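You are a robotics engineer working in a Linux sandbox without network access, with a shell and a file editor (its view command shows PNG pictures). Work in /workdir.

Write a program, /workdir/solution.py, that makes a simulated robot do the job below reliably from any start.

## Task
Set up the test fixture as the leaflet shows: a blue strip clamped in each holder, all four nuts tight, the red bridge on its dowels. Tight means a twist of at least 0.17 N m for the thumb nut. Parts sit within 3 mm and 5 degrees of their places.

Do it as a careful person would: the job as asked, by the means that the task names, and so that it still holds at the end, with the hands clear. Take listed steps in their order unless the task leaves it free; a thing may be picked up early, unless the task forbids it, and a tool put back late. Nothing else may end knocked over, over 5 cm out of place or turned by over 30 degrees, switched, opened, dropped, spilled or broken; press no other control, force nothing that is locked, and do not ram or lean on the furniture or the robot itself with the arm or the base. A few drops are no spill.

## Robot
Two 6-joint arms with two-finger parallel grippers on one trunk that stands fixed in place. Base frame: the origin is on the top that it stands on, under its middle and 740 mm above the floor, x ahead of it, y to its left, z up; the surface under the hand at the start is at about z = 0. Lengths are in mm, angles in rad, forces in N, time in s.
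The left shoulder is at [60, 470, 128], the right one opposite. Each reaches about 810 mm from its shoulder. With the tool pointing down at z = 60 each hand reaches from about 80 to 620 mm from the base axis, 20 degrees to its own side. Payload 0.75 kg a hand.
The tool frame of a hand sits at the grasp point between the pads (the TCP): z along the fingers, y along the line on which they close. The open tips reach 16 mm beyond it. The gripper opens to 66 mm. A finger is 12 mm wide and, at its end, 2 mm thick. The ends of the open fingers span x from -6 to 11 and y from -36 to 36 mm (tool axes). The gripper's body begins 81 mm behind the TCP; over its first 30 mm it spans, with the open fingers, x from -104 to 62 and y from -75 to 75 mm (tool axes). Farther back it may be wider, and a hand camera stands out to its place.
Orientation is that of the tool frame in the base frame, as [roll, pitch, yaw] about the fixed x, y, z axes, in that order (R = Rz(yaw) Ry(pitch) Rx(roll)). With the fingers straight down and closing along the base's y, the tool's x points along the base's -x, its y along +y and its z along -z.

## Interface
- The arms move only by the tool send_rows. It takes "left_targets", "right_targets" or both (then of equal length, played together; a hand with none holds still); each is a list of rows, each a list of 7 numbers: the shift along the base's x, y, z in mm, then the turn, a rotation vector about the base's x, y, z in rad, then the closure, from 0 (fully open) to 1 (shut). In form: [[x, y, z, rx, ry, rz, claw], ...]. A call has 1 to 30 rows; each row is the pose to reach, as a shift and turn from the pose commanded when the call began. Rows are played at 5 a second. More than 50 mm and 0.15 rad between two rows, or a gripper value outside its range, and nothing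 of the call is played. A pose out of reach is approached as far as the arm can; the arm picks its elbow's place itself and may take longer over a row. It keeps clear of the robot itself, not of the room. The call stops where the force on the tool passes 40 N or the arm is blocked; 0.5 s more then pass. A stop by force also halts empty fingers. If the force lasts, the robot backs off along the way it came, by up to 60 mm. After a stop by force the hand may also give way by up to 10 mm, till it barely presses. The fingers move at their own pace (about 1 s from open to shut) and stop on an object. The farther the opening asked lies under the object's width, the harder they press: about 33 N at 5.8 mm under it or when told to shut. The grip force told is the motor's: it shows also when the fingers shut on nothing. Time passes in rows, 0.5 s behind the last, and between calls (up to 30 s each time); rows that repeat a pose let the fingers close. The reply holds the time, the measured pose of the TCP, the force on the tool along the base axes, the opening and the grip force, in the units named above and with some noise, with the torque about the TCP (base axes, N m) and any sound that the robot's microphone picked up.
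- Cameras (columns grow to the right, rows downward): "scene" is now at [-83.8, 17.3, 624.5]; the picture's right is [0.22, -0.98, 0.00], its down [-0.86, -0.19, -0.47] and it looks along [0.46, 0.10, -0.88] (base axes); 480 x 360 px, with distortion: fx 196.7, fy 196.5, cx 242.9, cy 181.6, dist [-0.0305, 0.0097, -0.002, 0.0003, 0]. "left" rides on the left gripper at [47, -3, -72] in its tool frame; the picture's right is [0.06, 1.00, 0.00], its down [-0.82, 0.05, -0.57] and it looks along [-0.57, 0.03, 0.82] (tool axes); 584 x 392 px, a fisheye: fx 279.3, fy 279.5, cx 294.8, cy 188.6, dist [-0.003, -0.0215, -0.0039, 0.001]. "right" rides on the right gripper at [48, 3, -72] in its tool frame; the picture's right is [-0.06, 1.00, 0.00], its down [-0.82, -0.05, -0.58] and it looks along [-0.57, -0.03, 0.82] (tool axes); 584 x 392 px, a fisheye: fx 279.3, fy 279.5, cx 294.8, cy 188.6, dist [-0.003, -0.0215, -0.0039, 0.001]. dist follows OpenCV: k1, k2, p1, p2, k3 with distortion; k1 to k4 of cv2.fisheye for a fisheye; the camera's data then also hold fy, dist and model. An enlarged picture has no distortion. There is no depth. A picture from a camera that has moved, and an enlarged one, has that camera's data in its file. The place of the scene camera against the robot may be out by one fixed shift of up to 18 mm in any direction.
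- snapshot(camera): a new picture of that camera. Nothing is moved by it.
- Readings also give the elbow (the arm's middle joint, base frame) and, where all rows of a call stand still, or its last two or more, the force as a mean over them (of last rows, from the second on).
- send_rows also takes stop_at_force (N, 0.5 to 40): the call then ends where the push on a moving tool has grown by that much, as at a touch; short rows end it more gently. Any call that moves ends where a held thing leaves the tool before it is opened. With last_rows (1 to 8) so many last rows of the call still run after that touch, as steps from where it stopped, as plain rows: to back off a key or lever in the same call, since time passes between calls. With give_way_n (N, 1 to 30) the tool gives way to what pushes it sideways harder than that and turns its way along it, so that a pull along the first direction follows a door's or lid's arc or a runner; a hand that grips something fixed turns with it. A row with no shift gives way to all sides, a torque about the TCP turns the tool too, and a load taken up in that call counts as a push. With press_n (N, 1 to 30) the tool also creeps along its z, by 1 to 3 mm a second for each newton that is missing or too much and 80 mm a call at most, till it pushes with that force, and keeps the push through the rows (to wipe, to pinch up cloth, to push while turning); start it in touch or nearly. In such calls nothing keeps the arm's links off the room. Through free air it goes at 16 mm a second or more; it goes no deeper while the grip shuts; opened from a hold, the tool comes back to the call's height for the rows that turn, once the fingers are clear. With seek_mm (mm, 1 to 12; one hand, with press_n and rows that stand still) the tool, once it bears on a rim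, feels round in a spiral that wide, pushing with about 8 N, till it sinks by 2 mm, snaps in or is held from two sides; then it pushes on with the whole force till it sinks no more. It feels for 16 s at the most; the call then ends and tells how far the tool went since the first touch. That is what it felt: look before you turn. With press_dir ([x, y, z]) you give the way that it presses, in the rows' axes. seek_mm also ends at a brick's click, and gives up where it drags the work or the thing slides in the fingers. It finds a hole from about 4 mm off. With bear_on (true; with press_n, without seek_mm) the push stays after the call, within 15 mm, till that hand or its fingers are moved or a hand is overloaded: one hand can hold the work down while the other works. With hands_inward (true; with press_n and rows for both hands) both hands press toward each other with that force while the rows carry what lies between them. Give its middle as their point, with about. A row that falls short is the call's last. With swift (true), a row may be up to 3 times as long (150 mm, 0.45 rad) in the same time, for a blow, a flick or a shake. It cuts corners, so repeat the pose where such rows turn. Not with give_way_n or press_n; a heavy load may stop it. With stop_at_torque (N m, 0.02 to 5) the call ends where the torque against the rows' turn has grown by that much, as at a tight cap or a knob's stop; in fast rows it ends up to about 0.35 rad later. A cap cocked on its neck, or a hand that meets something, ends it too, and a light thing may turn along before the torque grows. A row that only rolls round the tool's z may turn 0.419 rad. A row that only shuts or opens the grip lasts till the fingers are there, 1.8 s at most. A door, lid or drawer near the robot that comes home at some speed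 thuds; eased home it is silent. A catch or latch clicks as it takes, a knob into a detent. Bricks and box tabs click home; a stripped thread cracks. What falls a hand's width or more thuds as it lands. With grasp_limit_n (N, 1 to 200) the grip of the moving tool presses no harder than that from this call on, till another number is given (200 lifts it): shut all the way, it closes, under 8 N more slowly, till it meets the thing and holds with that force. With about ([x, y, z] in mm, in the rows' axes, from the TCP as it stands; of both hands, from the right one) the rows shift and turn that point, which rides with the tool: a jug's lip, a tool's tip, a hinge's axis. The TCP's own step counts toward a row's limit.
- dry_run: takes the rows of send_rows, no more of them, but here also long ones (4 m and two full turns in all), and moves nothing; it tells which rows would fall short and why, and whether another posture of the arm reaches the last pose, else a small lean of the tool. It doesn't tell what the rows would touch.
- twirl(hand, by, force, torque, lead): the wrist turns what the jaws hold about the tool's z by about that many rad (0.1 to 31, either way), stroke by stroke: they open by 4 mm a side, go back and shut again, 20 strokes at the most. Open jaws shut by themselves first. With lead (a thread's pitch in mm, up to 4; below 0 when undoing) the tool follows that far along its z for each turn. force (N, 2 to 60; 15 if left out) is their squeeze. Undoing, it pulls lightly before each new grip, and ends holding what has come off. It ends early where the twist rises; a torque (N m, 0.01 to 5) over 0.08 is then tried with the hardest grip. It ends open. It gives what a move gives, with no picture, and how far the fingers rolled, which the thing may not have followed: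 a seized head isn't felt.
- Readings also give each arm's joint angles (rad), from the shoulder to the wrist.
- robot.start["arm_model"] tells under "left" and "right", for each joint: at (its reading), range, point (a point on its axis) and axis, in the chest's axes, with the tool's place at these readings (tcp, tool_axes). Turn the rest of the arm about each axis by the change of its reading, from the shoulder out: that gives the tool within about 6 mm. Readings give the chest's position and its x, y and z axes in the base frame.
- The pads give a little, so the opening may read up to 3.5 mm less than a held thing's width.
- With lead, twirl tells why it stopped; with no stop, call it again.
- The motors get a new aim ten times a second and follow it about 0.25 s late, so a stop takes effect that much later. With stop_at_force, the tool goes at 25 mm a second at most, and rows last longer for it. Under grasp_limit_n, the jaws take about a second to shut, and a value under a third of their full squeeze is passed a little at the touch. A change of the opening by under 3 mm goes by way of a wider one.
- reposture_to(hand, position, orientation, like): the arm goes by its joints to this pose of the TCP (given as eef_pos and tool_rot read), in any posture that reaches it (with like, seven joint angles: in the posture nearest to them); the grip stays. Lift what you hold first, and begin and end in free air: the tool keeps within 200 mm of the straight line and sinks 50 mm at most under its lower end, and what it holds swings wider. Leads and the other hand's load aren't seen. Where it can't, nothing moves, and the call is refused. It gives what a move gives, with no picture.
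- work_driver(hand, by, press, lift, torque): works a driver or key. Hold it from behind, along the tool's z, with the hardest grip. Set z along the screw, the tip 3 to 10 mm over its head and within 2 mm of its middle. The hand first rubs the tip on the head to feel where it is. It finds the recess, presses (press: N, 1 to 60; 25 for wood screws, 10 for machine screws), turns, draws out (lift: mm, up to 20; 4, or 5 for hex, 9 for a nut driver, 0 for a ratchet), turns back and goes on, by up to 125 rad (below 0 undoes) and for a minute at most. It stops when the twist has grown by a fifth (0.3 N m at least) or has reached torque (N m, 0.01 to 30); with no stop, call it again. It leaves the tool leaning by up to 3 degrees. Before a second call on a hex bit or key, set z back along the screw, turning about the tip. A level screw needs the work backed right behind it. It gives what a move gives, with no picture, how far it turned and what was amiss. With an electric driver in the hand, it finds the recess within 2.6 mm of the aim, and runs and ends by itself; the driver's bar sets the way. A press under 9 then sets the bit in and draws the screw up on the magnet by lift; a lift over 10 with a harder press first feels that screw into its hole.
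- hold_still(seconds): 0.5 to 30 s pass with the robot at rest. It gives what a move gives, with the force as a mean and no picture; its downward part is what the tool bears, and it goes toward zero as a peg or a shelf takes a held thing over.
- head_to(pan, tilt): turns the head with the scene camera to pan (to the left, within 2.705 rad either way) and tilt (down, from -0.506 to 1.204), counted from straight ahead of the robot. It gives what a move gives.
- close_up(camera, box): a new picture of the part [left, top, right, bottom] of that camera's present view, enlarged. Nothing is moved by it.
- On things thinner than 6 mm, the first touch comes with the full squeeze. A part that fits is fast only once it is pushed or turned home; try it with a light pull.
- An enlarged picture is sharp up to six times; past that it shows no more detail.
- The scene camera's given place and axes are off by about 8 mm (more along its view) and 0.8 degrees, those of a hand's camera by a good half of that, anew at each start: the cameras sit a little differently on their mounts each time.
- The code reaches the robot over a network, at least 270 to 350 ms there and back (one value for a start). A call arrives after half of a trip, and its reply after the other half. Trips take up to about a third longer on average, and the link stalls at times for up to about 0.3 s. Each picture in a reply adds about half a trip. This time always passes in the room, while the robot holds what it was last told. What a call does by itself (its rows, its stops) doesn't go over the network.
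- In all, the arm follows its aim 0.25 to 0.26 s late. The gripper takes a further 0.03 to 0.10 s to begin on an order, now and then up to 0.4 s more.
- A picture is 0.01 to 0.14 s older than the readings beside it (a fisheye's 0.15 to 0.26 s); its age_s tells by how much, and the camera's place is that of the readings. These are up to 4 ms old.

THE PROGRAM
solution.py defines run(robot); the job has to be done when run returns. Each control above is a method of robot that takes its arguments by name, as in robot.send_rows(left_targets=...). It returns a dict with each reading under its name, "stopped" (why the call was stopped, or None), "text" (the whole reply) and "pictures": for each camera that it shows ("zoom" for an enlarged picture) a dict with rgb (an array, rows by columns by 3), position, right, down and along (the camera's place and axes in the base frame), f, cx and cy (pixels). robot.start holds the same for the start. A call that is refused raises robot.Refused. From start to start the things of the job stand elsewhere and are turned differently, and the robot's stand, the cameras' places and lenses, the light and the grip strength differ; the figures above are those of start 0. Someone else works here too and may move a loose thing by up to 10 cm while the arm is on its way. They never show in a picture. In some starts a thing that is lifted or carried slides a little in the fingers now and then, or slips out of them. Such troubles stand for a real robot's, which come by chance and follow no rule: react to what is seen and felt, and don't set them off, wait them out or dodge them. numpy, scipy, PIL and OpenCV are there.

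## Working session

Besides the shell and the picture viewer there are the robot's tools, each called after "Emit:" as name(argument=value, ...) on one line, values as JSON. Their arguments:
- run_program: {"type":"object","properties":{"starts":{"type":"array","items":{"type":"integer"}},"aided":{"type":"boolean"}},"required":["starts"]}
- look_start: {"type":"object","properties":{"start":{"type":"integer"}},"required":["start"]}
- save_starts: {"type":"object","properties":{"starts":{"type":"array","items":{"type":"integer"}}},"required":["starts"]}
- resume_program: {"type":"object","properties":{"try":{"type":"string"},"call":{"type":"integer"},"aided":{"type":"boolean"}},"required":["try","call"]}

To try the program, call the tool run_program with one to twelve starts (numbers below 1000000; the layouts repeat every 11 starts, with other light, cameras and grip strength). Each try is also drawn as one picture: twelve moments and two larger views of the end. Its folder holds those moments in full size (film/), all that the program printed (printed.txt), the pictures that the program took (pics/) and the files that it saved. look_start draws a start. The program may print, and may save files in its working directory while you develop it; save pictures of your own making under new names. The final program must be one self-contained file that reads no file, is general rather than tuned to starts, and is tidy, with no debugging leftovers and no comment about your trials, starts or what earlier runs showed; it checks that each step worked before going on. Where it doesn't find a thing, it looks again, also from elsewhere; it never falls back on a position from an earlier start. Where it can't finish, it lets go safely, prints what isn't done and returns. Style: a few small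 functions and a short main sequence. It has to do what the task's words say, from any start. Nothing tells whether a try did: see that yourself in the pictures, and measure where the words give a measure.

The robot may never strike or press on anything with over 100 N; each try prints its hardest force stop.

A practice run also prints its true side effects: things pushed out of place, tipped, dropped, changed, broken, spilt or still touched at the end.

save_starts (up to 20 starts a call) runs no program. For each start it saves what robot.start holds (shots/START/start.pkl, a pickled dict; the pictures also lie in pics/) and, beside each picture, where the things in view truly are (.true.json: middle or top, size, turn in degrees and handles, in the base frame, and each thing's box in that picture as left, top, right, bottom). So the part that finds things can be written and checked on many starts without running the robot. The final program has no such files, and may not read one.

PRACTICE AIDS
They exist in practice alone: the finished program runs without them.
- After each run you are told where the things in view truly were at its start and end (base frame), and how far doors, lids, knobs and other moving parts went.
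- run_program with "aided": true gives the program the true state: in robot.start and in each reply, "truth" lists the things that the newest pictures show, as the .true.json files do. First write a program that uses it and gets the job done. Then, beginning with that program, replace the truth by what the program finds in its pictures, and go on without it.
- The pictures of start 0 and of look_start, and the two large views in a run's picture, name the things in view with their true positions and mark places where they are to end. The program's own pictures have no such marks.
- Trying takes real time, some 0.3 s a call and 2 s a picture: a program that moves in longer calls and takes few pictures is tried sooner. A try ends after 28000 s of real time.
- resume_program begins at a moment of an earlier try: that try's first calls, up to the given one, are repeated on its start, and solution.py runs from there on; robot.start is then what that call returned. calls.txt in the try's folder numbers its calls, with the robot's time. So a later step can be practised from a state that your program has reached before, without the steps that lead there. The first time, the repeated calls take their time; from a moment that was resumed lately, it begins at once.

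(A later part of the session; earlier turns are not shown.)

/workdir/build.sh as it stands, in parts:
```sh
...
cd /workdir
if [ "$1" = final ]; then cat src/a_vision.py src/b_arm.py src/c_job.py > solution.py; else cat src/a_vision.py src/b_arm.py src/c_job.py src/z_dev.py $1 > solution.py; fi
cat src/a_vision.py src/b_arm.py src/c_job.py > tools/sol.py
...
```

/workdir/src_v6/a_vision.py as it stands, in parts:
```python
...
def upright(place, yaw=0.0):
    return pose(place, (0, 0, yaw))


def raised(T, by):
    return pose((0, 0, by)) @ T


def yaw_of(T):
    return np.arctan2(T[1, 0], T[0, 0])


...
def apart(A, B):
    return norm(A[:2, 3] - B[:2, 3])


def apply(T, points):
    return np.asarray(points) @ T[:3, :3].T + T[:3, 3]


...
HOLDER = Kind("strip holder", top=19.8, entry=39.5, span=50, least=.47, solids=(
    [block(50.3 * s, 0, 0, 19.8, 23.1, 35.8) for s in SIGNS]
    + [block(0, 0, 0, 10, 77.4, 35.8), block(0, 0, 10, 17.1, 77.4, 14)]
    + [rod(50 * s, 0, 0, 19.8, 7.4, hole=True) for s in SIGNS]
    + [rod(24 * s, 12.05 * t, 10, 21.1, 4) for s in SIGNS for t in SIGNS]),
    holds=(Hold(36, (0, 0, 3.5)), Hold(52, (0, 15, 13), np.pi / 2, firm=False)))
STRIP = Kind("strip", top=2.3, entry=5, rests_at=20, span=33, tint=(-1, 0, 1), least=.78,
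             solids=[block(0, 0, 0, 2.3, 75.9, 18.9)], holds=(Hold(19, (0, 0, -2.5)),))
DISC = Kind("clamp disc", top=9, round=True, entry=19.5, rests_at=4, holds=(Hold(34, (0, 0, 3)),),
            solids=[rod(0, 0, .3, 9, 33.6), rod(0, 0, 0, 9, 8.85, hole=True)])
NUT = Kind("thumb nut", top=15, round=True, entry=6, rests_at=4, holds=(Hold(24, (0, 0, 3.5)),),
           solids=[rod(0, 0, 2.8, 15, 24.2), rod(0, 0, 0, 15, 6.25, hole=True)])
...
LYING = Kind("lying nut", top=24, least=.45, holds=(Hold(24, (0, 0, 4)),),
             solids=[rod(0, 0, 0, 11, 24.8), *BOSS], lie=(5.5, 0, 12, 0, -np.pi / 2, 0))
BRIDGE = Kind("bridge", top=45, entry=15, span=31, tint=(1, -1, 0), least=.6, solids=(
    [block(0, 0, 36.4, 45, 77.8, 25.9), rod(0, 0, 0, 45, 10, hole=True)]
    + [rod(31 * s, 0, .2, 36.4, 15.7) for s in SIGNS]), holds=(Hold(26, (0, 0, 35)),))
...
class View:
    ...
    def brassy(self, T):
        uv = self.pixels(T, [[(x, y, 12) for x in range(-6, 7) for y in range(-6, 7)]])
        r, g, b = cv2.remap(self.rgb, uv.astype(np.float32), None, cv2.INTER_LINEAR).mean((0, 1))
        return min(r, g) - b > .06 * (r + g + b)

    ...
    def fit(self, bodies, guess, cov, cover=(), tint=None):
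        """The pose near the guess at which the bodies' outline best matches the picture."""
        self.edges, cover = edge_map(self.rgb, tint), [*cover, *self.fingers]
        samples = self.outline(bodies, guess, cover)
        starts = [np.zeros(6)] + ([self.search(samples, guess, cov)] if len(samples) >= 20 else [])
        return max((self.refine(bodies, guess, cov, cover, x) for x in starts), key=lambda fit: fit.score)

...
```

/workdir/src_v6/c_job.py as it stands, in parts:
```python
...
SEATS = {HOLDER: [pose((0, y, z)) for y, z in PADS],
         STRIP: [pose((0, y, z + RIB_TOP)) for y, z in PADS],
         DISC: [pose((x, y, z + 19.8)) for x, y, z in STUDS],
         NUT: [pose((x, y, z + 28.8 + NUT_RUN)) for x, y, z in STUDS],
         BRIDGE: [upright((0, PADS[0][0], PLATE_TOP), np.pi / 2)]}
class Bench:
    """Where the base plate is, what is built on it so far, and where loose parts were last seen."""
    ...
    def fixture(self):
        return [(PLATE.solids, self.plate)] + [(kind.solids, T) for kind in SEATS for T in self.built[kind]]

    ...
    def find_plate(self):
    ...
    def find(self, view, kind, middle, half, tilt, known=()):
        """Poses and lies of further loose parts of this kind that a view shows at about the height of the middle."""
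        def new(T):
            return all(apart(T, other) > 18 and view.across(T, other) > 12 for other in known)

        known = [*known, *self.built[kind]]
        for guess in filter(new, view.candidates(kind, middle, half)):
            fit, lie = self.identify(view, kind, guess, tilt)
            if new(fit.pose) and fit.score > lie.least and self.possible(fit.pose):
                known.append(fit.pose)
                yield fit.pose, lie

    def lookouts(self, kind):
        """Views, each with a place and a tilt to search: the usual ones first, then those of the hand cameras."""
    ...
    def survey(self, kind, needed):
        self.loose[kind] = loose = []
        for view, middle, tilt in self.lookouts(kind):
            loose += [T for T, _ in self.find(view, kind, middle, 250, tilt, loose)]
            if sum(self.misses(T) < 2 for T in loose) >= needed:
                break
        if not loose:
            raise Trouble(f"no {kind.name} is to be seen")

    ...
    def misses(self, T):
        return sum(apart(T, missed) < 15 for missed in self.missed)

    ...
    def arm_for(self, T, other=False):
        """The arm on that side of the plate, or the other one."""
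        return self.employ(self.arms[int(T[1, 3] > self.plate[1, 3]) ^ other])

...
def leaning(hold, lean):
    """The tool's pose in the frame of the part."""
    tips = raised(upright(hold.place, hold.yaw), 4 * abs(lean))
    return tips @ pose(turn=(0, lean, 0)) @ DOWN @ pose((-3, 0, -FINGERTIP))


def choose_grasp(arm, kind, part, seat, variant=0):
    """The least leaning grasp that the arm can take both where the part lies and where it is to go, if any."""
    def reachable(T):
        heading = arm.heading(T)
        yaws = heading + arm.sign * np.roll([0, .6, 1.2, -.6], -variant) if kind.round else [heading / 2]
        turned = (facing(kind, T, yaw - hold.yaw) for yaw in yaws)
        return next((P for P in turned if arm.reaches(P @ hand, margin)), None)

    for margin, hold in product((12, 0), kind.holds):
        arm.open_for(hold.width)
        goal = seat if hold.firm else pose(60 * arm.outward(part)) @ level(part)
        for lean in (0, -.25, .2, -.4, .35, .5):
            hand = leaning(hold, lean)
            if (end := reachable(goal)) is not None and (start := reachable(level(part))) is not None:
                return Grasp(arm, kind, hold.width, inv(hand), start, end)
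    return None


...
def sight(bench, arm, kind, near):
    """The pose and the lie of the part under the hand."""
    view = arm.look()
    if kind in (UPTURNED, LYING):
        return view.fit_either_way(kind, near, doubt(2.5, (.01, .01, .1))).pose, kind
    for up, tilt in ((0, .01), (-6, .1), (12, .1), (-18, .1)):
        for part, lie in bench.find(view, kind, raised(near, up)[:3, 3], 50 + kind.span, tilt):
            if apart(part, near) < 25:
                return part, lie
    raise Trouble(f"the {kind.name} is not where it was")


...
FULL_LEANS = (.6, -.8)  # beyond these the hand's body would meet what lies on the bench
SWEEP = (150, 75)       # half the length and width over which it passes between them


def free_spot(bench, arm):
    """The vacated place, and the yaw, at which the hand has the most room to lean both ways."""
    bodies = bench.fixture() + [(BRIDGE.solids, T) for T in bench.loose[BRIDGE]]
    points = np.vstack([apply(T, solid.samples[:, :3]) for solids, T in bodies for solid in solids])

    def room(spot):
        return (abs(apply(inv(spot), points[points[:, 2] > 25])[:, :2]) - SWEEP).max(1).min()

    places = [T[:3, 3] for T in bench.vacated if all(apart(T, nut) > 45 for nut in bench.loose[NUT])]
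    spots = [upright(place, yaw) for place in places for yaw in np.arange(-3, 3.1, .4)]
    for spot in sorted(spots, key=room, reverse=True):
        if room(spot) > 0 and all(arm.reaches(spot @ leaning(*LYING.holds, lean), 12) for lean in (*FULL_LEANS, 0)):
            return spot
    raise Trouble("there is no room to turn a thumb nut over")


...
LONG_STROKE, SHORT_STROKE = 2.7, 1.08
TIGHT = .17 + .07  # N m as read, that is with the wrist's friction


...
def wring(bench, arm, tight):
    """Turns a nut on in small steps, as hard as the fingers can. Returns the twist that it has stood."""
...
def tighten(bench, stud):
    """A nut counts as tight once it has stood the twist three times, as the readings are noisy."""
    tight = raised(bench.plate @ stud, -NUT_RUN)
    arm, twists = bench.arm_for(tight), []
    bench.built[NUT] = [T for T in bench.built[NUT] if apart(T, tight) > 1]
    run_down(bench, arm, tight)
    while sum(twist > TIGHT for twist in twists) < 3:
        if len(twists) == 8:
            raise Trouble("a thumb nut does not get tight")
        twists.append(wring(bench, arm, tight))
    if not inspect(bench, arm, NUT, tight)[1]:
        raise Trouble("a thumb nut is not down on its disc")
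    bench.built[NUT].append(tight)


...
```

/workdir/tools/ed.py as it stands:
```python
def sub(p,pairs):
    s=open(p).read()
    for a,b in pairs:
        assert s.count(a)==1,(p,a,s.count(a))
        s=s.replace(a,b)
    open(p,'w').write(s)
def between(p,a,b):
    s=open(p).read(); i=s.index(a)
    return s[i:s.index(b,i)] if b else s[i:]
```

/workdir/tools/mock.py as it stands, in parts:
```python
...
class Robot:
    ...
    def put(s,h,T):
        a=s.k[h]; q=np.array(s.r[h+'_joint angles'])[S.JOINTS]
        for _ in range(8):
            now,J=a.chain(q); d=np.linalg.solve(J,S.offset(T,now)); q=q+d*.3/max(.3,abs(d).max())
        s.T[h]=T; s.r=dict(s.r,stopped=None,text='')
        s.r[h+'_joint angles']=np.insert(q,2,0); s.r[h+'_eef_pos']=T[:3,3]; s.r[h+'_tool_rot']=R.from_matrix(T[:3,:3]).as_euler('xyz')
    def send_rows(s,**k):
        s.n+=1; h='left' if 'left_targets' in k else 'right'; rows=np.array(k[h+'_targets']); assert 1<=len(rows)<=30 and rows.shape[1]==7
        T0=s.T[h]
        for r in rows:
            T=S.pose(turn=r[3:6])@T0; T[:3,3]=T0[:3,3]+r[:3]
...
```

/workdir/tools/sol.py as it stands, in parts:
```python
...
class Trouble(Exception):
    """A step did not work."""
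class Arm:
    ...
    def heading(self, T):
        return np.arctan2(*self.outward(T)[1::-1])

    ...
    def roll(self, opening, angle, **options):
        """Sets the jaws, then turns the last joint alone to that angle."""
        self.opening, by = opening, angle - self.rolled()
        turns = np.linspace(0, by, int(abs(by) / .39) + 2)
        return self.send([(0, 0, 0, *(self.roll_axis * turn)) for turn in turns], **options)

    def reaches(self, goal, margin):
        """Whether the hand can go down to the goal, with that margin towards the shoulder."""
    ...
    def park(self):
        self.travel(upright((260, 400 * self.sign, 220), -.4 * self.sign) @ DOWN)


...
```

```bash
cd /workdir && cat > /tmp/e.py <<'EOF'
from ed import *
sub('src/a_vision.py', [("b > .06 * (r", "b > .11 * (r")])
sub('src/c_job.py', [
('''"""Poses and lies of further loose''', '''"""Fits and lies of further loose'''),
('''                yield fit.pose, lie
''', '''                yield fit, lie
'''),
('''        self.loose[kind] = loose = []
        for view, middle, tilt in self.lookouts(kind):
            loose += [T for T, _ in self.find(view, kind, middle, 250, tilt, loose)]
            if sum(self.misses(T) < 2 for T in loose) >= needed:
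                break
        if not loose:
''', '''        """Looks on both sides and further as needed, and keeps the most convincing finds."""
        fits = []
        for looked, (view, middle, tilt) in enumerate(self.lookouts(kind), 1):
            fits += [fit for fit, _ in self.find(view, kind, middle, 250, tilt, [fit.pose for fit in fits])]
            if looked >= 2 and sum(self.misses(fit.pose) < 2 for fit in fits) >= needed:
                break
        fits.sort(key=lambda fit: self.misses(fit.pose) // 2 - fit.score)
        self.loose[kind] = [fit.pose for fit in fits[:needed]]
        if not fits:
'''),
("np.roll([0, .6, 1.2, -.6], -variant)", "np.roll([0, .6, 1.2, -.6, .3], -variant)"),
("product((12, 0), kind.holds)", "product((12, 8, 4, 0), kind.holds)"),
('''        for part, lie in bench.find(view, kind, raised(near, up)[:3, 3], 50 + kind.span, tilt):
            if apart(part, near) < 25:
                return part, lie
''', '''        for fit, lie in bench.find(view, kind, raised(near, up)[:3, 3], 50 + kind.span, tilt):
            if apart(fit.pose, near) < 25:
                return fit.pose, lie
'''),
('''SWEEP = (150, 75)       # half the length and width over which it passes between them
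''', '''BODY_MIDDLE, BODY_HALF = (-21, 0, -170), (88, 80, 100)  # of that body, in the tool frame
'''),
('''    bodies = bench.fixture() + [(BRIDGE.solids, T) for T in bench.loose[BRIDGE]]
    points = np.vstack([apply(T, solid.samples[:, :3]) for solids, T in bodies for solid in solids])

    def room(spot):
        return (abs(apply(inv(spot), points[points[:, 2] > 25])[:, :2]) - SWEEP).max(1).min()

    places = [T[:3, 3] for T in bench.vacated if all(apart(T, nut) > 45 for nut in bench.loose[NUT])]
    spots = [upright(place, yaw) for place in places for yaw in np.arange(-3, 3.1, .4)]
    for spot in sorted(spots, key=room, reverse=True):
        if room(spot) > 0 and all(arm.reaches(spot @ leaning(*LYING.holds, lean), 12) for lean in (*FULL_LEANS, 0)):
            return spot
''', '''    bodies = bench.fixture() + [(kind.solids, T) for kind in (NUT, BRIDGE) for T in bench.loose[kind]]
    points = np.vstack([apply(T, solid.samples[::3, :3]) for solids, T in bodies for solid in solids])
    hands = [leaning(*LYING.holds, lean) for lean in (*FULL_LEANS, 0)]

    def room(spot):
        return min((abs(apply(inv(spot @ hand), points) - BODY_MIDDLE) - BODY_HALF).max(1).min() for hand in hands)

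    places = [T[:3, 3] for T in bench.vacated if norm(points[:, :2] - T[:2, 3], axis=1).min() > 45]
    spots = [upright(place, yaw) for place in places for yaw in np.arange(-3, 3.1, .4)]
    for spot in sorted(spots, key=room, reverse=True):
        if room(spot) > 0 and all(arm.reaches(spot @ hand, 12) for hand in hands):
            return spot
'''),
('''TIGHT = .17 + .07  # N m as read, that is with the wrist's friction
''', '''FREE, TIGHT = .14, .17 + .07  # N m as read, that is with the wrist's friction
'''),
('''    arm, twists = bench.arm_for(tight), []
''', '''    arm, stood = bench.arm_for(tight), 0
'''),
('''    while sum(twist > TIGHT for twist in twists) < 3:
        if len(twists) == 8:
            raise Trouble("a thumb nut does not get tight")
        twists.append(wring(bench, arm, tight))
''', '''    for _ in range(8):
        twist = wring(bench, arm, tight)
        stood = stood + (twist > TIGHT) if twist > FREE else 0
        if stood == 3:
            break
    else:
        raise Trouble("a thumb nut does not get tight")
'''),
])
EOF
PYTHONPATH=tools python3 /tmp/e.py && cat > exp/spots.py <<'EOF'
def _run(robot):
    bench = Bench(robot)
    bench.find_plate()
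    for k, n in ((HOLDER, 2), (DISC, 4), (NUT, 4), (BRIDGE, 1)):
        bench.survey(k, n)
    bench.vacated = bench.loose[HOLDER] + bench.loose[DISC]
    for k in (HOLDER, STRIP, DISC):
        bench.built[k] = [bench.plate @ s for s in SEATS[k]]
    arm = bench.arms[int(bench.loose[NUT][0][1, 3] > 0)]
    arm.park()
    try:
        spot = free_spot(bench, arm)
        print("SPOT", spot[:3, 3], 57.3 * yaw_of(spot), 57.3 * arm.heading(spot), "bridge", bench.loose[BRIDGE][0][:3, 3])
    except Trouble: pass
EOF
./build.sh exp/spots.py
```

```text
(no output)
```

Emit:
run_program(starts=[82,83,85,88], aided=true)

```text
start 82: the program ran to its end; ended at 25 s after 16 calls; force stops 0; side effects: none; picture: runs/027_start82/film.png
truly, at the start (base frame, mm): strip holder middle [76.0, 223.0, 11.0], turned -59.0 degrees; test strip middle [270.0, 318.0, 21.0], turned -112.0 degrees; clamp disc middle [115.0, -139.0, 9.0], turned -96.0 degrees; clamp disc middle [109.0, -199.0, 9.0], turned -96.0 degrees; strip holder middle [71.0, 344.0, 11.0], turned -77.0 degrees; test strip middle [251.0, 272.0, 21.0], turned -112.0 degrees; clamp disc middle [103.0, -258.0, 9.0], turned -96.0 degrees; clamp disc middle [97.0, -318.0, 9.0], turned -96.0 degrees; shadow bridge middle [194.0, -219.0, 23.0], turned -92.0 degrees; thumb nut middle [50.0, -132.0, 12.0], turned -96.0 degrees; thumb nut middle [44.0, -192.0, 12.0], turned -96.0 degrees; thumb nut middle [38.0, -252.0, 12.0], turned -96.0 degrees; thumb nut middle [32.0, -312.0, 12.0], turned -96.0 degrees; strip rest middle [260.0, 295.0, 10.0], turned -112.0 degrees; leaflet middle [371.0, -47.0, 133.0], turned -96.0 degrees; clamp tray middle [75.0, -225.0, 5.0], turned -96.0 degrees
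truly, at the end (base frame, mm): strip holder middle [76.0, 223.0, 11.0], turned -59.0 degrees; test strip middle [270.0, 318.0, 21.0], turned -112.0 degrees; clamp disc middle [115.0, -139.0, 9.0], turned -96.0 degrees; clamp disc middle [109.0, -199.0, 9.0], turned -96.0 degrees; strip holder middle [71.0, 344.0, 11.0], turned -77.0 degrees; test strip middle [251.0, 272.0, 21.0], turned -112.0 degrees; clamp disc middle [103.0, -258.0, 9.0], turned -96.0 degrees; clamp disc middle [97.0, -318.0, 9.0], turned -96.0 degrees; shadow bridge middle [194.0, -219.0, 23.0], turned -92.0 degrees; thumb nut middle [50.0, -132.0, 12.0], turned -96.0 degrees; thumb nut middle [44.0, -192.0, 12.0], turned -96.0 degrees; thumb nut middle [38.0, -252.0, 12.0], turned -96.0 degrees; thumb nut middle [32.0, -312.0, 12.0], turned -96.0 degrees; clamp tray middle [75.0, -225.0, 5.0], turned -96.0 degrees; strip rest middle [260.0, 295.0, 10.0], turned -112.0 degrees; strip carton middle [540.0, 560.0, 23.0], turned -83.0 degrees

start 83: the program ran to its end; ended at 32 s after 33 calls; force stops 0; side effects: none; picture: runs/027_start83/film.png
truly, at the start (base frame, mm): strip holder middle [-6.0, 250.0, 11.0], turned -98.0 degrees; test strip middle [213.0, 339.0, 21.0], turned -102.0 degrees; clamp disc middle [81.0, -144.0, 9.0], turned -93.0 degrees; clamp disc middle [77.0, -204.0, 9.0], turned -93.0 degrees; strip holder middle [36.0, 353.0, 11.0], turned -82.0 degrees; test strip middle [202.0, 290.0, 21.0], turned -102.0 degrees; clamp disc middle [74.0, -264.0, 9.0], turned -93.0 degrees; clamp disc middle [71.0, -323.0, 9.0], turned -93.0 degrees; shadow bridge middle [197.0, -170.0, 23.0], turned -61.0 degrees; thumb nut middle [15.0, -140.0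, 12.0], turned -93.0 degrees; thumb nut middle [11.0, -200.0, 12.0], turned -93.0 degrees; thumb nut middle [8.0, -260.0, 12.0], turned -93.0 degrees; thumb nut middle [5.0, -320.0, 12.0], turned -93.0 degrees; strip carton middle [540.0, 560.0, 23.0], turned -83.0 degrees; strip rest middle [207.0, 314.0, 10.0], turned -102.0 degrees; clamp tray middle [44.0, -232.0, 5.0], turned -93.0 degrees
truly, at the end (base frame, mm): strip holder middle [-6.0, 250.0, 11.0], turned -98.0 degrees; test strip middle [213.0, 339.0, 21.0], turned -102.0 degrees; clamp disc middle [81.0, -144.0, 9.0], turned -93.0 degrees; clamp disc middle [77.0, -204.0, 9.0], turned -93.0 degrees; strip holder middle [36.0, 353.0, 11.0], turned -82.0 degrees; test strip middle [202.0, 290.0, 21.0], turned -102.0 degrees; clamp disc middle [74.0, -264.0, 9.0], turned -93.0 degrees; clamp disc middle [71.0, -323.0, 9.0], turned -93.0 degrees; shadow bridge middle [197.0, -170.0, 23.0], turned -61.0 degrees; thumb nut middle [15.0, -140.0, 12.0], turned -93.0 degrees; thumb nut middle [11.0, -200.0, 12.0], turned -93.0 degrees; thumb nut middle [8.0, -260.0, 12.0], turned -93.0 degrees; thumb nut middle [5.0, -320.0, 12.0], turned -93.0 degrees; strip carton middle [540.0, 560.0, 23.0], turned -83.0 degrees; clamp tray middle [44.0, -232.0, 5.0], turned -93.0 degrees; strip rest middle [207.0, 314.0, 10.0], turned -102.0 degrees

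start 85: the program ran to its end; ended at 25 s after 19 calls; force stops 0; side effects: none; picture: runs/027_start85/film.png
truly, at the start (base frame, mm): strip holder middle [205.0, -198.0, 11.0], turned 75.0 degrees; test strip middle [-13.0, -260.0, 21.0], turned 104.0 degrees; clamp disc middle [184.0, 193.0, 9.0], turned 83.0 degrees; clamp disc middle [191.0, 253.0, 9.0], turned 83.0 degrees; strip holder middle [223.0, -300.0, 11.0], turned 68.0 degrees; test strip middle [-25.0, -212.0, 21.0], turned 104.0 degrees; clamp disc middle [199.0, 312.0, 9.0], turned 83.0 degrees; clamp disc middle [206.0, 372.0, 9.0], turned 83.0 degrees; shadow bridge middle [-27.0, 116.0, 23.0], turned 106.0 degrees; thumb nut middle [249.0, 185.0, 12.0], turned 83.0 degrees; thumb nut middle [257.0, 244.0, 12.0], turned 83.0 degrees; thumb nut middle [264.0, 304.0, 12.0], turned 83.0 degrees; thumb nut middle [272.0, 364.0, 12.0], turned 83.0 degrees; clamp tray middle [227.0, 278.0, 5.0], turned 83.0 degrees
truly, at the end (base frame, mm): strip holder middle [205.0, -198.0, 11.0], turned 75.0 degrees; test strip middle [-13.0, -260.0, 21.0], turned 104.0 degrees; clamp disc middle [184.0, 193.0, 9.0], turned 83.0 degrees; clamp disc middle [191.0, 253.0, 9.0], turned 83.0 degrees; strip holder middle [223.0, -300.0, 11.0], turned 68.0 degrees; test strip middle [-25.0, -212.0, 21.0], turned 104.0 degrees; clamp disc middle [199.0, 312.0, 9.0], turned 83.0 degrees; clamp disc middle [206.0, 372.0, 9.0], turned 83.0 degrees; shadow bridge middle [-27.0, 116.0, 23.0], turned 106.0 degrees; thumb nut middle [249.0, 185.0, 12.0], turned 83.0 degrees; thumb nut middle [257.0, 244.0, 12.0], turned 83.0 degrees; thumb nut middle [264.0, 304.0, 12.0], turned 83.0 degrees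; thumb nut middle [272.0, 364.0, 12.0], turned 83.0 degrees; clamp tray middle [227.0, 278.0, 5.0], turned 83.0 degrees

start 88: the program ran to its end; ended at 27 s after 29 calls; force stops 0; side effects: none; picture: runs/027_start88/film.png
truly, at the start (base frame, mm): strip holder middle [24.0, 239.0, 11.0], turned -65.0 degrees; test strip middle [177.0, 303.0, 21.0], turned -97.0 degrees; clamp disc middle [80.0, -131.0, 9.0], turned -92.0 degrees; clamp disc middle [79.0, -191.0, 9.0], turned -92.0 degrees; strip holder middle [-8.0, 336.0, 11.0], turned -93.0 degrees; test strip middle [171.0, 253.0, 21.0], turned -97.0 degrees; clamp disc middle [77.0, -251.0, 9.0], turned -92.0 degrees; clamp disc middle [76.0, -311.0, 9.0], turned -92.0 degrees; shadow bridge middle [213.0, -145.0, 23.0], turned -105.0 degrees; thumb nut middle [15.0, -129.0, 12.0], turned -92.0 degrees; thumb nut middle [13.0, -189.0, 12.0], turned -92.0 degrees; thumb nut middle [11.0, -249.0, 12.0], turned -92.0 degrees; thumb nut middle [10.0, -309.0, 12.0], turned -92.0 degrees; strip rest middle [174.0, 278.0, 10.0], turned -97.0 degrees; strip carton middle [540.0, 560.0, 23.0], turned -83.0 degrees
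truly, at the end (base frame, mm): strip holder middle [24.0, 239.0, 11.0], turned -65.0 degrees; test strip middle [177.0, 303.0, 21.0], turned -97.0 degrees; clamp disc middle [80.0, -131.0, 9.0], turned -92.0 degrees; clamp disc middle [79.0, -191.0, 9.0], turned -92.0 degrees; strip holder middle [-8.0, 336.0, 11.0], turned -93.0 degrees; test strip middle [171.0, 253.0, 21.0], turned -97.0 degrees; clamp disc middle [77.0, -251.0, 9.0], turned -92.0 degrees; clamp disc middle [76.0, -311.0, 9.0], turned -92.0 degrees; shadow bridge middle [213.0, -145.0, 23.0], turned -105.0 degrees; thumb nut middle [15.0, -129.0, 12.0], turned -92.0 degrees; thumb nut middle [13.0, -189.0, 12.0], turned -92.0 degrees; thumb nut middle [11.0, -249.0, 12.0], turned -92.0 degrees; thumb nut middle [10.0, -309.0, 12.0], turned -92.0 degrees; clamp tray middle [46.0, -220.0, 5.0], turned -92.0 degrees; strip rest middle [174.0, 278.0, 10.0], turned -97.0 degrees; strip carton middle [540.0, 560.0, 23.0], turned -83.0 degrees
```

```bash
cd /workdir && grep "SPOT\|TROUBLE\|END\|Error" runs/027_*/printed.txt | cut -c1-170
```

```text
runs/027_start82/printed.txt:SPOT [ 113.44 -251.38    4.6 ] -57.300000000000026 76.26278485354322 bridge [ 206.88 -213.15   -3.86]
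runs/027_start82/printed.txt:END 16 calls 16.936559986 s cpu
runs/027_start83/printed.txt:SPOT [  84.02 -197.9     6.17] -57.300000000000026 84.98240586278835 bridge [ 206.5  -165.39   -2.5 ]
runs/027_start83/printed.txt:END 33 calls 16.690193205 s cpu
runs/027_start85/printed.txt:SPOT [194.01 255.68   4.1 ] -11.460000000000036 -57.94897250424456 bridge [-24.91 119.43  -3.74]
runs/027_start85/printed.txt:END 19 calls 15.554481274 s cpu
runs/027_start88/printed.txt:SPOT [  85.9  -261.99    5.09] -11.460000000000036 82.93642652314124 bridge [ 222.77 -157.04   -1.76]
runs/027_start88/printed.txt:END 29 calls 15.015922291 s cpu
```

```bash
cd /workdir && cat > /tmp/e.py <<'EOF'
from ed import *
sub('src/c_job.py', [
('''    places = [T[:3, 3] for T in bench.vacated if norm(points[:, :2] - T[:2, 3], axis=1).min() > 45]
    spots = [upright(place, yaw) for place in places for yaw in np.arange(-3, 3.1, .4)]
''', '''    places = [T for T in bench.vacated if norm(points[:, :2] - T[:2, 3], axis=1).min() > 45]
    spots = [upright(T[:3, 3], arm.heading(T) + yaw) for T in places for yaw in np.linspace(-1, 1, 7)]
'''),
])
EOF
PYTHONPATH=tools python3 /tmp/e.py && ./build.sh && rm -rf src_v6 && cp -r src src_v6
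```

```text
(no output)
```

Emit:
run_program(starts=[86,97,108,119,93,98,102,99])

```text
start 86: the program ran to its end; ended at 1886 s after 1102 calls; force stops 0; side effects: none; picture: runs/028_start86/film.png
truly, at the start (base frame, mm): strip holder middle [15.0, 227.0, 11.0], turned -105.0 degrees; test strip middle [174.0, 298.0, 21.0], turned -97.0 degrees; clamp disc middle [78.0, -170.0, 9.0], turned -97.0 degrees; clamp disc middle [71.0, -230.0, 9.0], turned -97.0 degrees; strip holder middle [9.0, 316.0, 11.0], turned -93.0 degrees; test strip middle [168.0, 248.0, 21.0], turned -97.0 degrees; clamp disc middle [64.0, -289.0, 9.0], turned -97.0 degrees; clamp disc middle [57.0, -349.0, 9.0], turned -97.0 degrees; shadow bridge middle [167.0, -151.0, 23.0], turned -81.0 degrees; thumb nut middle [13.0, -162.0, 12.0], turned -97.0 degrees; thumb nut middle [6.0, -222.0, 12.0], turned -97.0 degrees; thumb nut middle [-1.0, -282.0, 12.0], turned -97.0 degrees; thumb nut middle [-9.0, -341.0, 12.0], turned -97.0 degrees; strip carton middle [540.0, 560.0, 23.0], turned -83.0 degrees; leaflet middle [430.0, 155.0, 133.0], turned -95.0 degrees; strip rest middle [171.0, 273.0, 10.0], turned -97.0 degrees
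truly, at the end (base frame, mm): strip holder middle [130.0, -8.0, 55.0], turned -90.0 degrees; test strip middle [130.0, 103.0, 40.0], turned -90.0 degrees; clamp disc middle [180.0, 102.0, 46.0], turned -109.0 degrees; clamp disc middle [80.0, 102.0, 46.0], turned -104.0 degrees; strip holder middle [130.0, 103.0, 33.0], turned -90.0 degrees; test strip middle [130.0, -9.0, 62.0], turned -90.0 degrees; clamp disc middle [180.0, -7.0, 68.0], turned -135.0 degrees; clamp disc middle [80.0, -7.0, 68.0], turned -89.0 degrees; shadow bridge middle [130.0, 102.0, 37.0], turned -90.0 degrees; thumb nut middle [180.0, 102.0, 58.0], turned -151.0 degrees; thumb nut middle [80.0, 102.0, 58.0], turned -151.0 degrees; thumb nut middle [180.0, -8.0, 80.0], turned 178.0 degrees; thumb nut middle [80.0, -8.0, 80.0], turned -172.0 degrees; strip rest middle [171.0, 273.0, 10.0], turned -97.0 degrees; leaflet middle [430.0, 155.0, 133.0], turned -95.0 degrees; clamp tray middle [36.0, -256.0, 5.0], turned -97.0 degrees

start 97: the program ran to its end; ended at 2009 s after 1361 calls; force stops 0; side effects: none; picture: runs/028_start97/film.png
truly, at the start (base frame, mm): strip holder middle [15.0, 227.0, 11.0], turned -105.0 degrees; test strip middle [174.0, 298.0, 21.0], turned -97.0 degrees; clamp disc middle [78.0, -170.0, 9.0], turned -97.0 degrees; clamp disc middle [71.0, -230.0, 9.0], turned -97.0 degrees; strip holder middle [9.0, 316.0, 11.0], turned -93.0 degrees; test strip middle [168.0, 248.0, 21.0], turned -97.0 degrees; clamp disc middle [64.0, -289.0, 9.0], turned -97.0 degrees; clamp disc middle [57.0, -349.0, 9.0], turned -97.0 degrees; shadow bridge middle [167.0, -151.0, 23.0], turned -81.0 degrees; thumb nut middle [13.0, -162.0, 12.0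], turned -97.0 degrees; thumb nut middle [6.0, -222.0, 12.0], turned -97.0 degrees; thumb nut middle [-2.0, -282.0, 12.0], turned -97.0 degrees; thumb nut middle [-9.0, -341.0, 12.0], turned -97.0 degrees; strip carton middle [540.0, 560.0, 23.0], turned -83.0 degrees; leaflet middle [430.0, 155.0, 133.0], turned -95.0 degrees; strip rest middle [171.0, 273.0, 10.0], turned -97.0 degrees
truly, at the end (base frame, mm): strip holder middle [130.0, -8.0, 55.0], turned -90.0 degrees; test strip middle [130.0, 103.0, 40.0], turned -90.0 degrees; clamp disc middle [180.0, 102.0, 46.0], turned -106.0 degrees; clamp disc middle [80.0, 102.0, 46.0], turned -99.0 degrees; strip holder middle [131.0, 103.0, 33.0], turned -90.0 degrees; test strip middle [129.0, -9.0, 62.0], turned -90.0 degrees; clamp disc middle [180.0, -9.0, 68.0], turned -112.0 degrees; clamp disc middle [80.0, -9.0, 68.0], turned -119.0 degrees; shadow bridge middle [130.0, 102.0, 37.0], turned -90.0 degrees; thumb nut middle [180.0, 102.0, 58.0], turned -150.0 degrees; thumb nut middle [80.0, 102.0, 58.0], turned -146.0 degrees; thumb nut middle [180.0, -8.0, 80.0], turned -161.0 degrees; thumb nut middle [80.0, -8.0, 80.0], turned -165.0 degrees; strip rest middle [171.0, 273.0, 10.0], turned -97.0 degrees; leaflet middle [430.0, 155.0, 133.0], turned -95.0 degrees; clamp tray middle [36.0, -256.0, 5.0], turned -97.0 degrees

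start 108: the program ran to its end; ended at 1907 s after 1123 calls; force stops 0; side effects: none; picture: runs/028_start108/film.png
truly, at the start (base frame, mm): strip holder middle [15.0, 227.0, 11.0], turned -105.0 degrees; test strip middle [174.0, 298.0, 21.0], turned -97.0 degrees; clamp disc middle [78.0, -170.0, 9.0], turned -97.0 degrees; clamp disc middle [71.0, -230.0, 9.0], turned -97.0 degrees; strip holder middle [9.0, 316.0, 11.0], turned -93.0 degrees; test strip middle [168.0, 248.0, 21.0], turned -97.0 degrees; clamp disc middle [64.0, -289.0, 9.0], turned -97.0 degrees; clamp disc middle [57.0, -349.0, 9.0], turned -97.0 degrees; shadow bridge middle [167.0, -151.0, 23.0], turned -81.0 degrees; thumb nut middle [13.0, -162.0, 12.0], turned -97.0 degrees; thumb nut middle [6.0, -222.0, 12.0], turned -97.0 degrees; thumb nut middle [-1.0, -282.0, 12.0], turned -97.0 degrees; thumb nut middle [-9.0, -341.0, 12.0], turned -97.0 degrees; strip carton middle [540.0, 560.0, 23.0], turned -83.0 degrees; leaflet middle [430.0, 155.0, 133.0], turned -95.0 degrees; strip rest middle [171.0, 273.0, 10.0], turned -97.0 degrees
truly, at the end (base frame, mm): strip holder middle [131.0, -7.0, 55.0], turned -90.0 degrees; test strip middle [131.0, 103.0, 40.0], turned -90.0 degrees; clamp disc middle [180.0, 102.0, 46.0], turned -107.0 degrees; clamp disc middle [80.0, 102.0, 46.0], turned -99.0 degrees; strip holder middle [131.0, 103.0, 33.0], turned -90.0 degrees; test strip middle [131.0, -8.0, 62.0], turned -90.0 degrees; clamp disc middle [180.0, -8.0, 68.0], turned -114.0 degrees; clamp disc middle [80.0, -7.0, 68.0], turned -118.0 degrees; shadow bridge middle [130.0, 102.0, 37.0], turned -90.0 degrees; thumb nut middle [180.0, 102.0, 58.0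], turned -152.0 degrees; thumb nut middle [80.0, 102.0, 58.0], turned -144.0 degrees; thumb nut middle [180.0, -8.0, 80.0], turned -157.0 degrees; thumb nut middle [80.0, -8.0, 80.0], turned -178.0 degrees; strip rest middle [171.0, 273.0, 10.0], turned -97.0 degrees; leaflet middle [430.0, 155.0, 133.0], turned -95.0 degrees; clamp tray middle [36.0, -256.0, 5.0], turned -97.0 degrees

start 119: the program ran to its end; ended at 1939 s after 1186 calls; force stops 0; side effects: none; picture: runs/028_start119/film.png
truly, at the start (base frame, mm): strip holder middle [15.0, 227.0, 11.0], turned -105.0 degrees; test strip middle [174.0, 298.0, 21.0], turned -97.0 degrees; clamp disc middle [78.0, -170.0, 9.0], turned -97.0 degrees; clamp disc middle [71.0, -230.0, 9.0], turned -97.0 degrees; strip holder middle [9.0, 316.0, 11.0], turned -93.0 degrees; test strip middle [168.0, 248.0, 21.0], turned -97.0 degrees; clamp disc middle [64.0, -289.0, 9.0], turned -97.0 degrees; clamp disc middle [57.0, -349.0, 9.0], turned -97.0 degrees; shadow bridge middle [167.0, -151.0, 23.0], turned -81.0 degrees; thumb nut middle [13.0, -162.0, 12.0], turned -97.0 degrees; thumb nut middle [6.0, -222.0, 12.0], turned -97.0 degrees; thumb nut middle [-1.0, -282.0, 12.0], turned -97.0 degrees; thumb nut middle [-9.0, -341.0, 12.0], turned -97.0 degrees; strip carton middle [540.0, 560.0, 23.0], turned -83.0 degrees; leaflet middle [430.0, 155.0, 133.0], turned -95.0 degrees; strip rest middle [171.0, 273.0, 10.0], turned -97.0 degrees
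truly, at the end (base frame, mm): strip holder middle [129.0, -8.0, 55.0], turned -90.0 degrees; test strip middle [130.0, 102.0, 40.0], turned -90.0 degrees; clamp disc middle [180.0, 102.0, 46.0], turned -106.0 degrees; clamp disc middle [80.0, 101.0, 46.0], turned -94.0 degrees; strip holder middle [131.0, 102.0, 33.0], turned -90.0 degrees; test strip middle [129.0, -7.0, 62.0], turned -90.0 degrees; clamp disc middle [180.0, -8.0, 68.0], turned -108.0 degrees; clamp disc middle [79.0, -8.0, 68.0], turned -84.0 degrees; shadow bridge middle [130.0, 102.0, 37.0], turned -90.0 degrees; thumb nut middle [180.0, 102.0, 58.0], turned -154.0 degrees; thumb nut middle [80.0, 102.0, 58.0], turned -148.0 degrees; thumb nut middle [180.0, -8.0, 80.0], turned -163.0 degrees; thumb nut middle [80.0, -8.0, 80.0], turned -165.0 degrees; strip rest middle [173.0, 272.0, 10.0], turned -97.0 degrees; leaflet middle [430.0, 155.0, 133.0], turned -95.0 degrees; clamp tray middle [36.0, -256.0, 5.0], turned -97.0 degrees

start 93: the program ran to its end; ended at 1848 s after 1064 calls; force stops 0; side effects: none; picture: runs/028_start93/film.png
truly, at the start (base frame, mm): strip holder middle [76.0, 223.0, 11.0], turned -59.0 degrees; test strip middle [270.0, 318.0, 21.0], turned -112.0 degrees; clamp disc middle [115.0, -139.0, 9.0], turned -96.0 degrees; clamp disc middle [109.0, -199.0, 9.0], turned -96.0 degrees; strip holder middle [71.0, 344.0, 11.0], turned -77.0 degrees; test strip middle [251.0, 272.0, 21.0], turned -112.0 degrees; clamp disc middle [103.0, -258.0, 9.0], turned -96.0 degrees; clamp disc middle [97.0, -318.0, 9.0], turned -96.0 degrees; shadow bridge middle [194.0, -219.0, 23.0], turned -92.0 degrees; thumb nut middle [50.0, -132.0,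 12.0], turned -96.0 degrees; thumb nut middle [44.0, -192.0, 12.0], turned -96.0 degrees; thumb nut middle [38.0, -252.0, 12.0], turned -96.0 degrees; thumb nut middle [32.0, -312.0, 12.0], turned -96.0 degrees; strip carton middle [540.0, 560.0, 23.0], turned -83.0 degrees; strip rest middle [260.0, 295.0, 10.0], turned -112.0 degrees; clamp tray middle [75.0, -225.0, 5.0], turned -96.0 degrees
truly, at the end (base frame, mm): strip holder middle [129.0, -7.0, 55.0], turned -90.0 degrees; test strip middle [129.0, 102.0, 40.0], turned -90.0 degrees; clamp disc middle [180.0, 102.0, 46.0], turned -97.0 degrees; clamp disc middle [80.0, 102.0, 46.0], turned -86.0 degrees; strip holder middle [130.0, 101.0, 33.0], turned -90.0 degrees; test strip middle [129.0, -7.0, 62.0], turned -90.0 degrees; clamp disc middle [179.0, -8.0, 68.0], turned -96.0 degrees; clamp disc middle [79.0, -8.0, 68.0], turned -81.0 degrees; shadow bridge middle [130.0, 102.0, 37.0], turned -90.0 degrees; thumb nut middle [180.0, 102.0, 58.0], turned -151.0 degrees; thumb nut middle [80.0, 102.0, 58.0], turned -143.0 degrees; thumb nut middle [180.0, -8.0, 80.0], turned -154.0 degrees; thumb nut middle [80.0, -8.0, 80.0], turned -146.0 degrees; strip rest middle [260.0, 295.0, 10.0], turned -112.0 degrees; clamp tray middle [75.0, -225.0, 5.0], turned -96.0 degrees; strip carton middle [540.0, 560.0, 23.0], turned -83.0 degrees

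start 98: the program ran to its end; ended at 1563 s after 1012 calls; force stops 0; side effects: none; picture: runs/028_start98/film.png
truly, at the start (base frame, mm): strip holder middle [15.0, 249.0, 11.0], turned -102.0 degrees; test strip middle [187.0, 279.0, 21.0], turned -126.0 degrees; clamp disc middle [129.0, -156.0, 9.0], turned -100.0 degrees; clamp disc middle [119.0, -215.0, 9.0], turned -100.0 degrees; strip holder middle [7.0, 337.0, 11.0], turned -75.0 degrees; test strip middle [158.0, 239.0, 21.0], turned -126.0 degrees; clamp disc middle [109.0, -274.0, 9.0], turned -100.0 degrees; clamp disc middle [99.0, -333.0, 9.0], turned -100.0 degrees; shadow bridge middle [276.0, -182.0, 23.0], turned -47.0 degrees; thumb nut middle [64.0, -145.0, 12.0], turned -100.0 degrees; thumb nut middle [54.0, -204.0, 12.0], turned -100.0 degrees; thumb nut middle [44.0, -263.0, 12.0], turned -100.0 degrees; thumb nut middle [34.0, -322.0, 12.0], turned -100.0 degrees; strip carton middle [540.0, 560.0, 23.0], turned -83.0 degrees; leaflet middle [403.0, 166.0, 133.0], turned -103.0 degrees; strip rest middle [172.0, 259.0, 10.0], turned -126.0 degrees
truly, at the end (base frame, mm): strip holder middle [130.0, -8.0, 55.0], turned -89.0 degrees; test strip middle [129.0, 103.0, 40.0], turned -90.0 degrees; clamp disc middle [180.0, 101.0, 46.0], turned -96.0 degrees; clamp disc middle [80.0, 103.0, 46.0], turned -83.0 degrees; strip holder middle [130.0, 103.0, 33.0], turned -90.0 degrees; test strip middle [131.0, -8.0, 62.0], turned -89.0 degrees; clamp disc middle [180.0, -7.0, 68.0], turned -95.0 degrees; clamp disc middle [81.0, -8.0, 68.0], turned -82.0 degrees; shadow bridge middle [276.0, -182.0, 23.0], turned -47.0 degrees; thumb nut middle [180.0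, 102.0, 64.0], turned -110.0 degrees; thumb nut middle [80.0, 102.0, 64.0], turned -102.0 degrees; thumb nut middle [180.0, -8.0, 86.0], turned -115.0 degrees; thumb nut middle [-88.0, -263.0, 8.0], turned -127.0 degrees; strip rest middle [172.0, 259.0, 10.0], turned -125.0 degrees; leaflet middle [403.0, 166.0, 133.0], turned -103.0 degrees; clamp tray middle [82.0, -239.0, 5.0], turned -100.0 degrees

start 102: the program ran to its end; ended at 1933 s after 1081 calls; force stops 0; side effects: none; picture: runs/028_start102/film.png
truly, at the start (base frame, mm): strip holder middle [10.0, 230.0, 11.0], turned -69.0 degrees; test strip middle [232.0, 276.0, 21.0], turned -115.0 degrees; clamp disc middle [68.0, -143.0, 9.0], turned -72.0 degrees; clamp disc middle [86.0, -200.0, 9.0], turned -72.0 degrees; strip holder middle [18.0, 319.0, 11.0], turned -74.0 degrees; test strip middle [211.0, 230.0, 21.0], turned -115.0 degrees; clamp disc middle [104.0, -257.0, 9.0], turned -72.0 degrees; clamp disc middle [123.0, -314.0, 9.0], turned -72.0 degrees; shadow bridge middle [256.0, -154.0, 23.0], turned -77.0 degrees; thumb nut middle [5.0, -163.0, 12.0], turned -72.0 degrees; thumb nut middle [23.0, -220.0, 12.0], turned -72.0 degrees; thumb nut middle [42.0, -277.0, 12.0], turned -72.0 degrees; thumb nut middle [60.0, -334.0, 12.0], turned -72.0 degrees; strip carton middle [540.0, 560.0, 23.0], turned -83.0 degrees; clamp tray middle [65.0, -238.0, 5.0], turned -72.0 degrees; strip rest middle [221.0, 253.0, 10.0], turned -115.0 degrees
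truly, at the end (base frame, mm): strip holder middle [130.0, -8.0, 55.0], turned -90.0 degrees; test strip middle [129.0, 103.0, 40.0], turned -90.0 degrees; clamp disc middle [180.0, 101.0, 46.0], turned -84.0 degrees; clamp disc middle [80.0, 101.0, 46.0], turned -70.0 degrees; strip holder middle [129.0, 102.0, 33.0], turned -90.0 degrees; test strip middle [130.0, -9.0, 62.0], turned -91.0 degrees; clamp disc middle [180.0, -9.0, 68.0], turned -75.0 degrees; clamp disc middle [80.0, -9.0, 68.0], turned -53.0 degrees; shadow bridge middle [130.0, 102.0, 37.0], turned -90.0 degrees; thumb nut middle [180.0, 102.0, 58.0], turned -130.0 degrees; thumb nut middle [80.0, 102.0, 58.0], turned -122.0 degrees; thumb nut middle [180.0, -8.0, 80.0], turned -128.0 degrees; thumb nut middle [80.0, -8.0, 80.0], turned -129.0 degrees; strip rest middle [221.0, 253.0, 10.0], turned -115.0 degrees; clamp tray middle [65.0, -238.0, 5.0], turned -72.0 degrees; leaflet middle [434.0, 93.0, 133.0], turned -94.0 degrees

start 99: the program ran to its end; ended at 2135 s after 1232 calls; force stops 0; side effects: none; picture: runs/028_start99/film.png
truly, at the start (base frame, mm): strip holder middle [24.0, 239.0, 11.0], turned -65.0 degrees; test strip middle [177.0, 303.0, 21.0], turned -97.0 degrees; clamp disc middle [80.0, -131.0, 9.0], turned -92.0 degrees; clamp disc middle [79.0, -191.0, 9.0], turned -92.0 degrees; strip holder middle [-8.0, 336.0, 11.0], turned -93.0 degrees; test strip middle [171.0, 253.0, 21.0], turned -97.0 degrees; clamp disc middle [77.0, -251.0, 9.0], turned -92.0 degrees; clamp disc middle [76.0, -311.0, 9.0], turned -92.0 degrees; shadow bridge middle [213.0, -145.0, 23.0], turned -105.0 degrees; thumb nut middle [15.0, -129.0, 12.0],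 turned -92.0 degrees; thumb nut middle [13.0, -189.0, 12.0], turned -92.0 degrees; thumb nut middle [11.0, -249.0, 12.0], turned -92.0 degrees; thumb nut middle [10.0, -309.0, 12.0], turned -92.0 degrees; strip rest middle [174.0, 278.0, 10.0], turned -97.0 degrees; strip carton middle [540.0, 560.0, 23.0], turned -83.0 degrees
truly, at the end (base frame, mm): strip holder middle [130.0, -9.0, 55.0], turned -90.0 degrees; test strip middle [130.0, 102.0, 40.0], turned -90.0 degrees; clamp disc middle [180.0, 101.0, 46.0], turned -100.0 degrees; clamp disc middle [80.0, 101.0, 46.0], turned -89.0 degrees; strip holder middle [130.0, 101.0, 33.0], turned -90.0 degrees; test strip middle [130.0, -9.0, 62.0], turned -90.0 degrees; clamp disc middle [181.0, -8.0, 68.0], turned 115.0 degrees; clamp disc middle [81.0, -8.0, 68.0], turned -141.0 degrees; shadow bridge middle [130.0, 102.0, 37.0], turned -90.0 degrees; thumb nut middle [180.0, 102.0, 58.0], turned -153.0 degrees; thumb nut middle [80.0, 102.0, 58.0], turned -151.0 degrees; thumb nut middle [180.0, -8.0, 80.0], turned -160.0 degrees; thumb nut middle [80.0, -8.0, 80.0], turned -148.0 degrees; strip rest middle [174.0, 278.0, 10.0], turned -97.0 degrees; clamp tray middle [46.0, -220.0, 5.0], turned -92.0 degrees; strip carton middle [540.0, 560.0, 23.0], turned -83.0 degrees
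```

```bash
cd /workdir; cat > tools/troubles.sh <<'EOF'
#!/bin/bash
for r in "$@"; do echo "${r##*/}: $(grep -h 'TROUBLE\|Stopped\|Error' $r/printed.txt | sed -e 's/TROUBLE //' -e 's/stopped in row [0-9]* //' | cut -c1-50 | tr '\n' ';' | cut -c1-700)"; done
EOF
chmod +x tools/troubles.sh; tools/troubles.sh runs/028_*
```

```text
028_start102: #106 the strip holder cannot be taken as it lies;#1017 the bridge is not where it was;
028_start108: #100 the strip holder cannot be taken as it lies;#184 the strip does not sit in its place;
028_start119: #94 the strip holder cannot be taken as it lies;#106 the strip holder is not where it was;#151 the strip holder cannot be taken as it lies;
028_start86: #99 the strip holder cannot be taken as it lies;#335 (right hand): the held thing left the tool; t;
028_start93: #102 the strip holder cannot be taken as it lies;#146 the strip holder cannot be taken as it lies;
028_start97: #99 the strip holder cannot be taken as it lies;#509 the hand does not get there;
028_start98: #94 the strip holder cannot be taken as it lies;#106 the strip holder is not where it was;#160 the strip holder cannot be taken as it lies;#280 the strip does not sit in its place;#311 the strip does not sit in its place;#367 the strip does not sit in its place;#597 (right hand): the held thing left the tool; t;#789 (right hand): the held thing left the tool; t;#814 the thumb nut is not where it was;#835 the thumb nut is not where it was;#862 the thumb nut is not where it was;#887 the thumb nut is not where it was;#919 the thumb nut is not where it was;#944 the thumb nut is not where it was;#977 the thumb nut is not where it was;#1009 the thumb nut is not where it was;Stopped: the thumb nut 
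028_start99: #94 the strip holder cannot be taken as it lies;#434 (right hand): the held thing left the tool; t;#1075 a thumb nut does not get tight;
```

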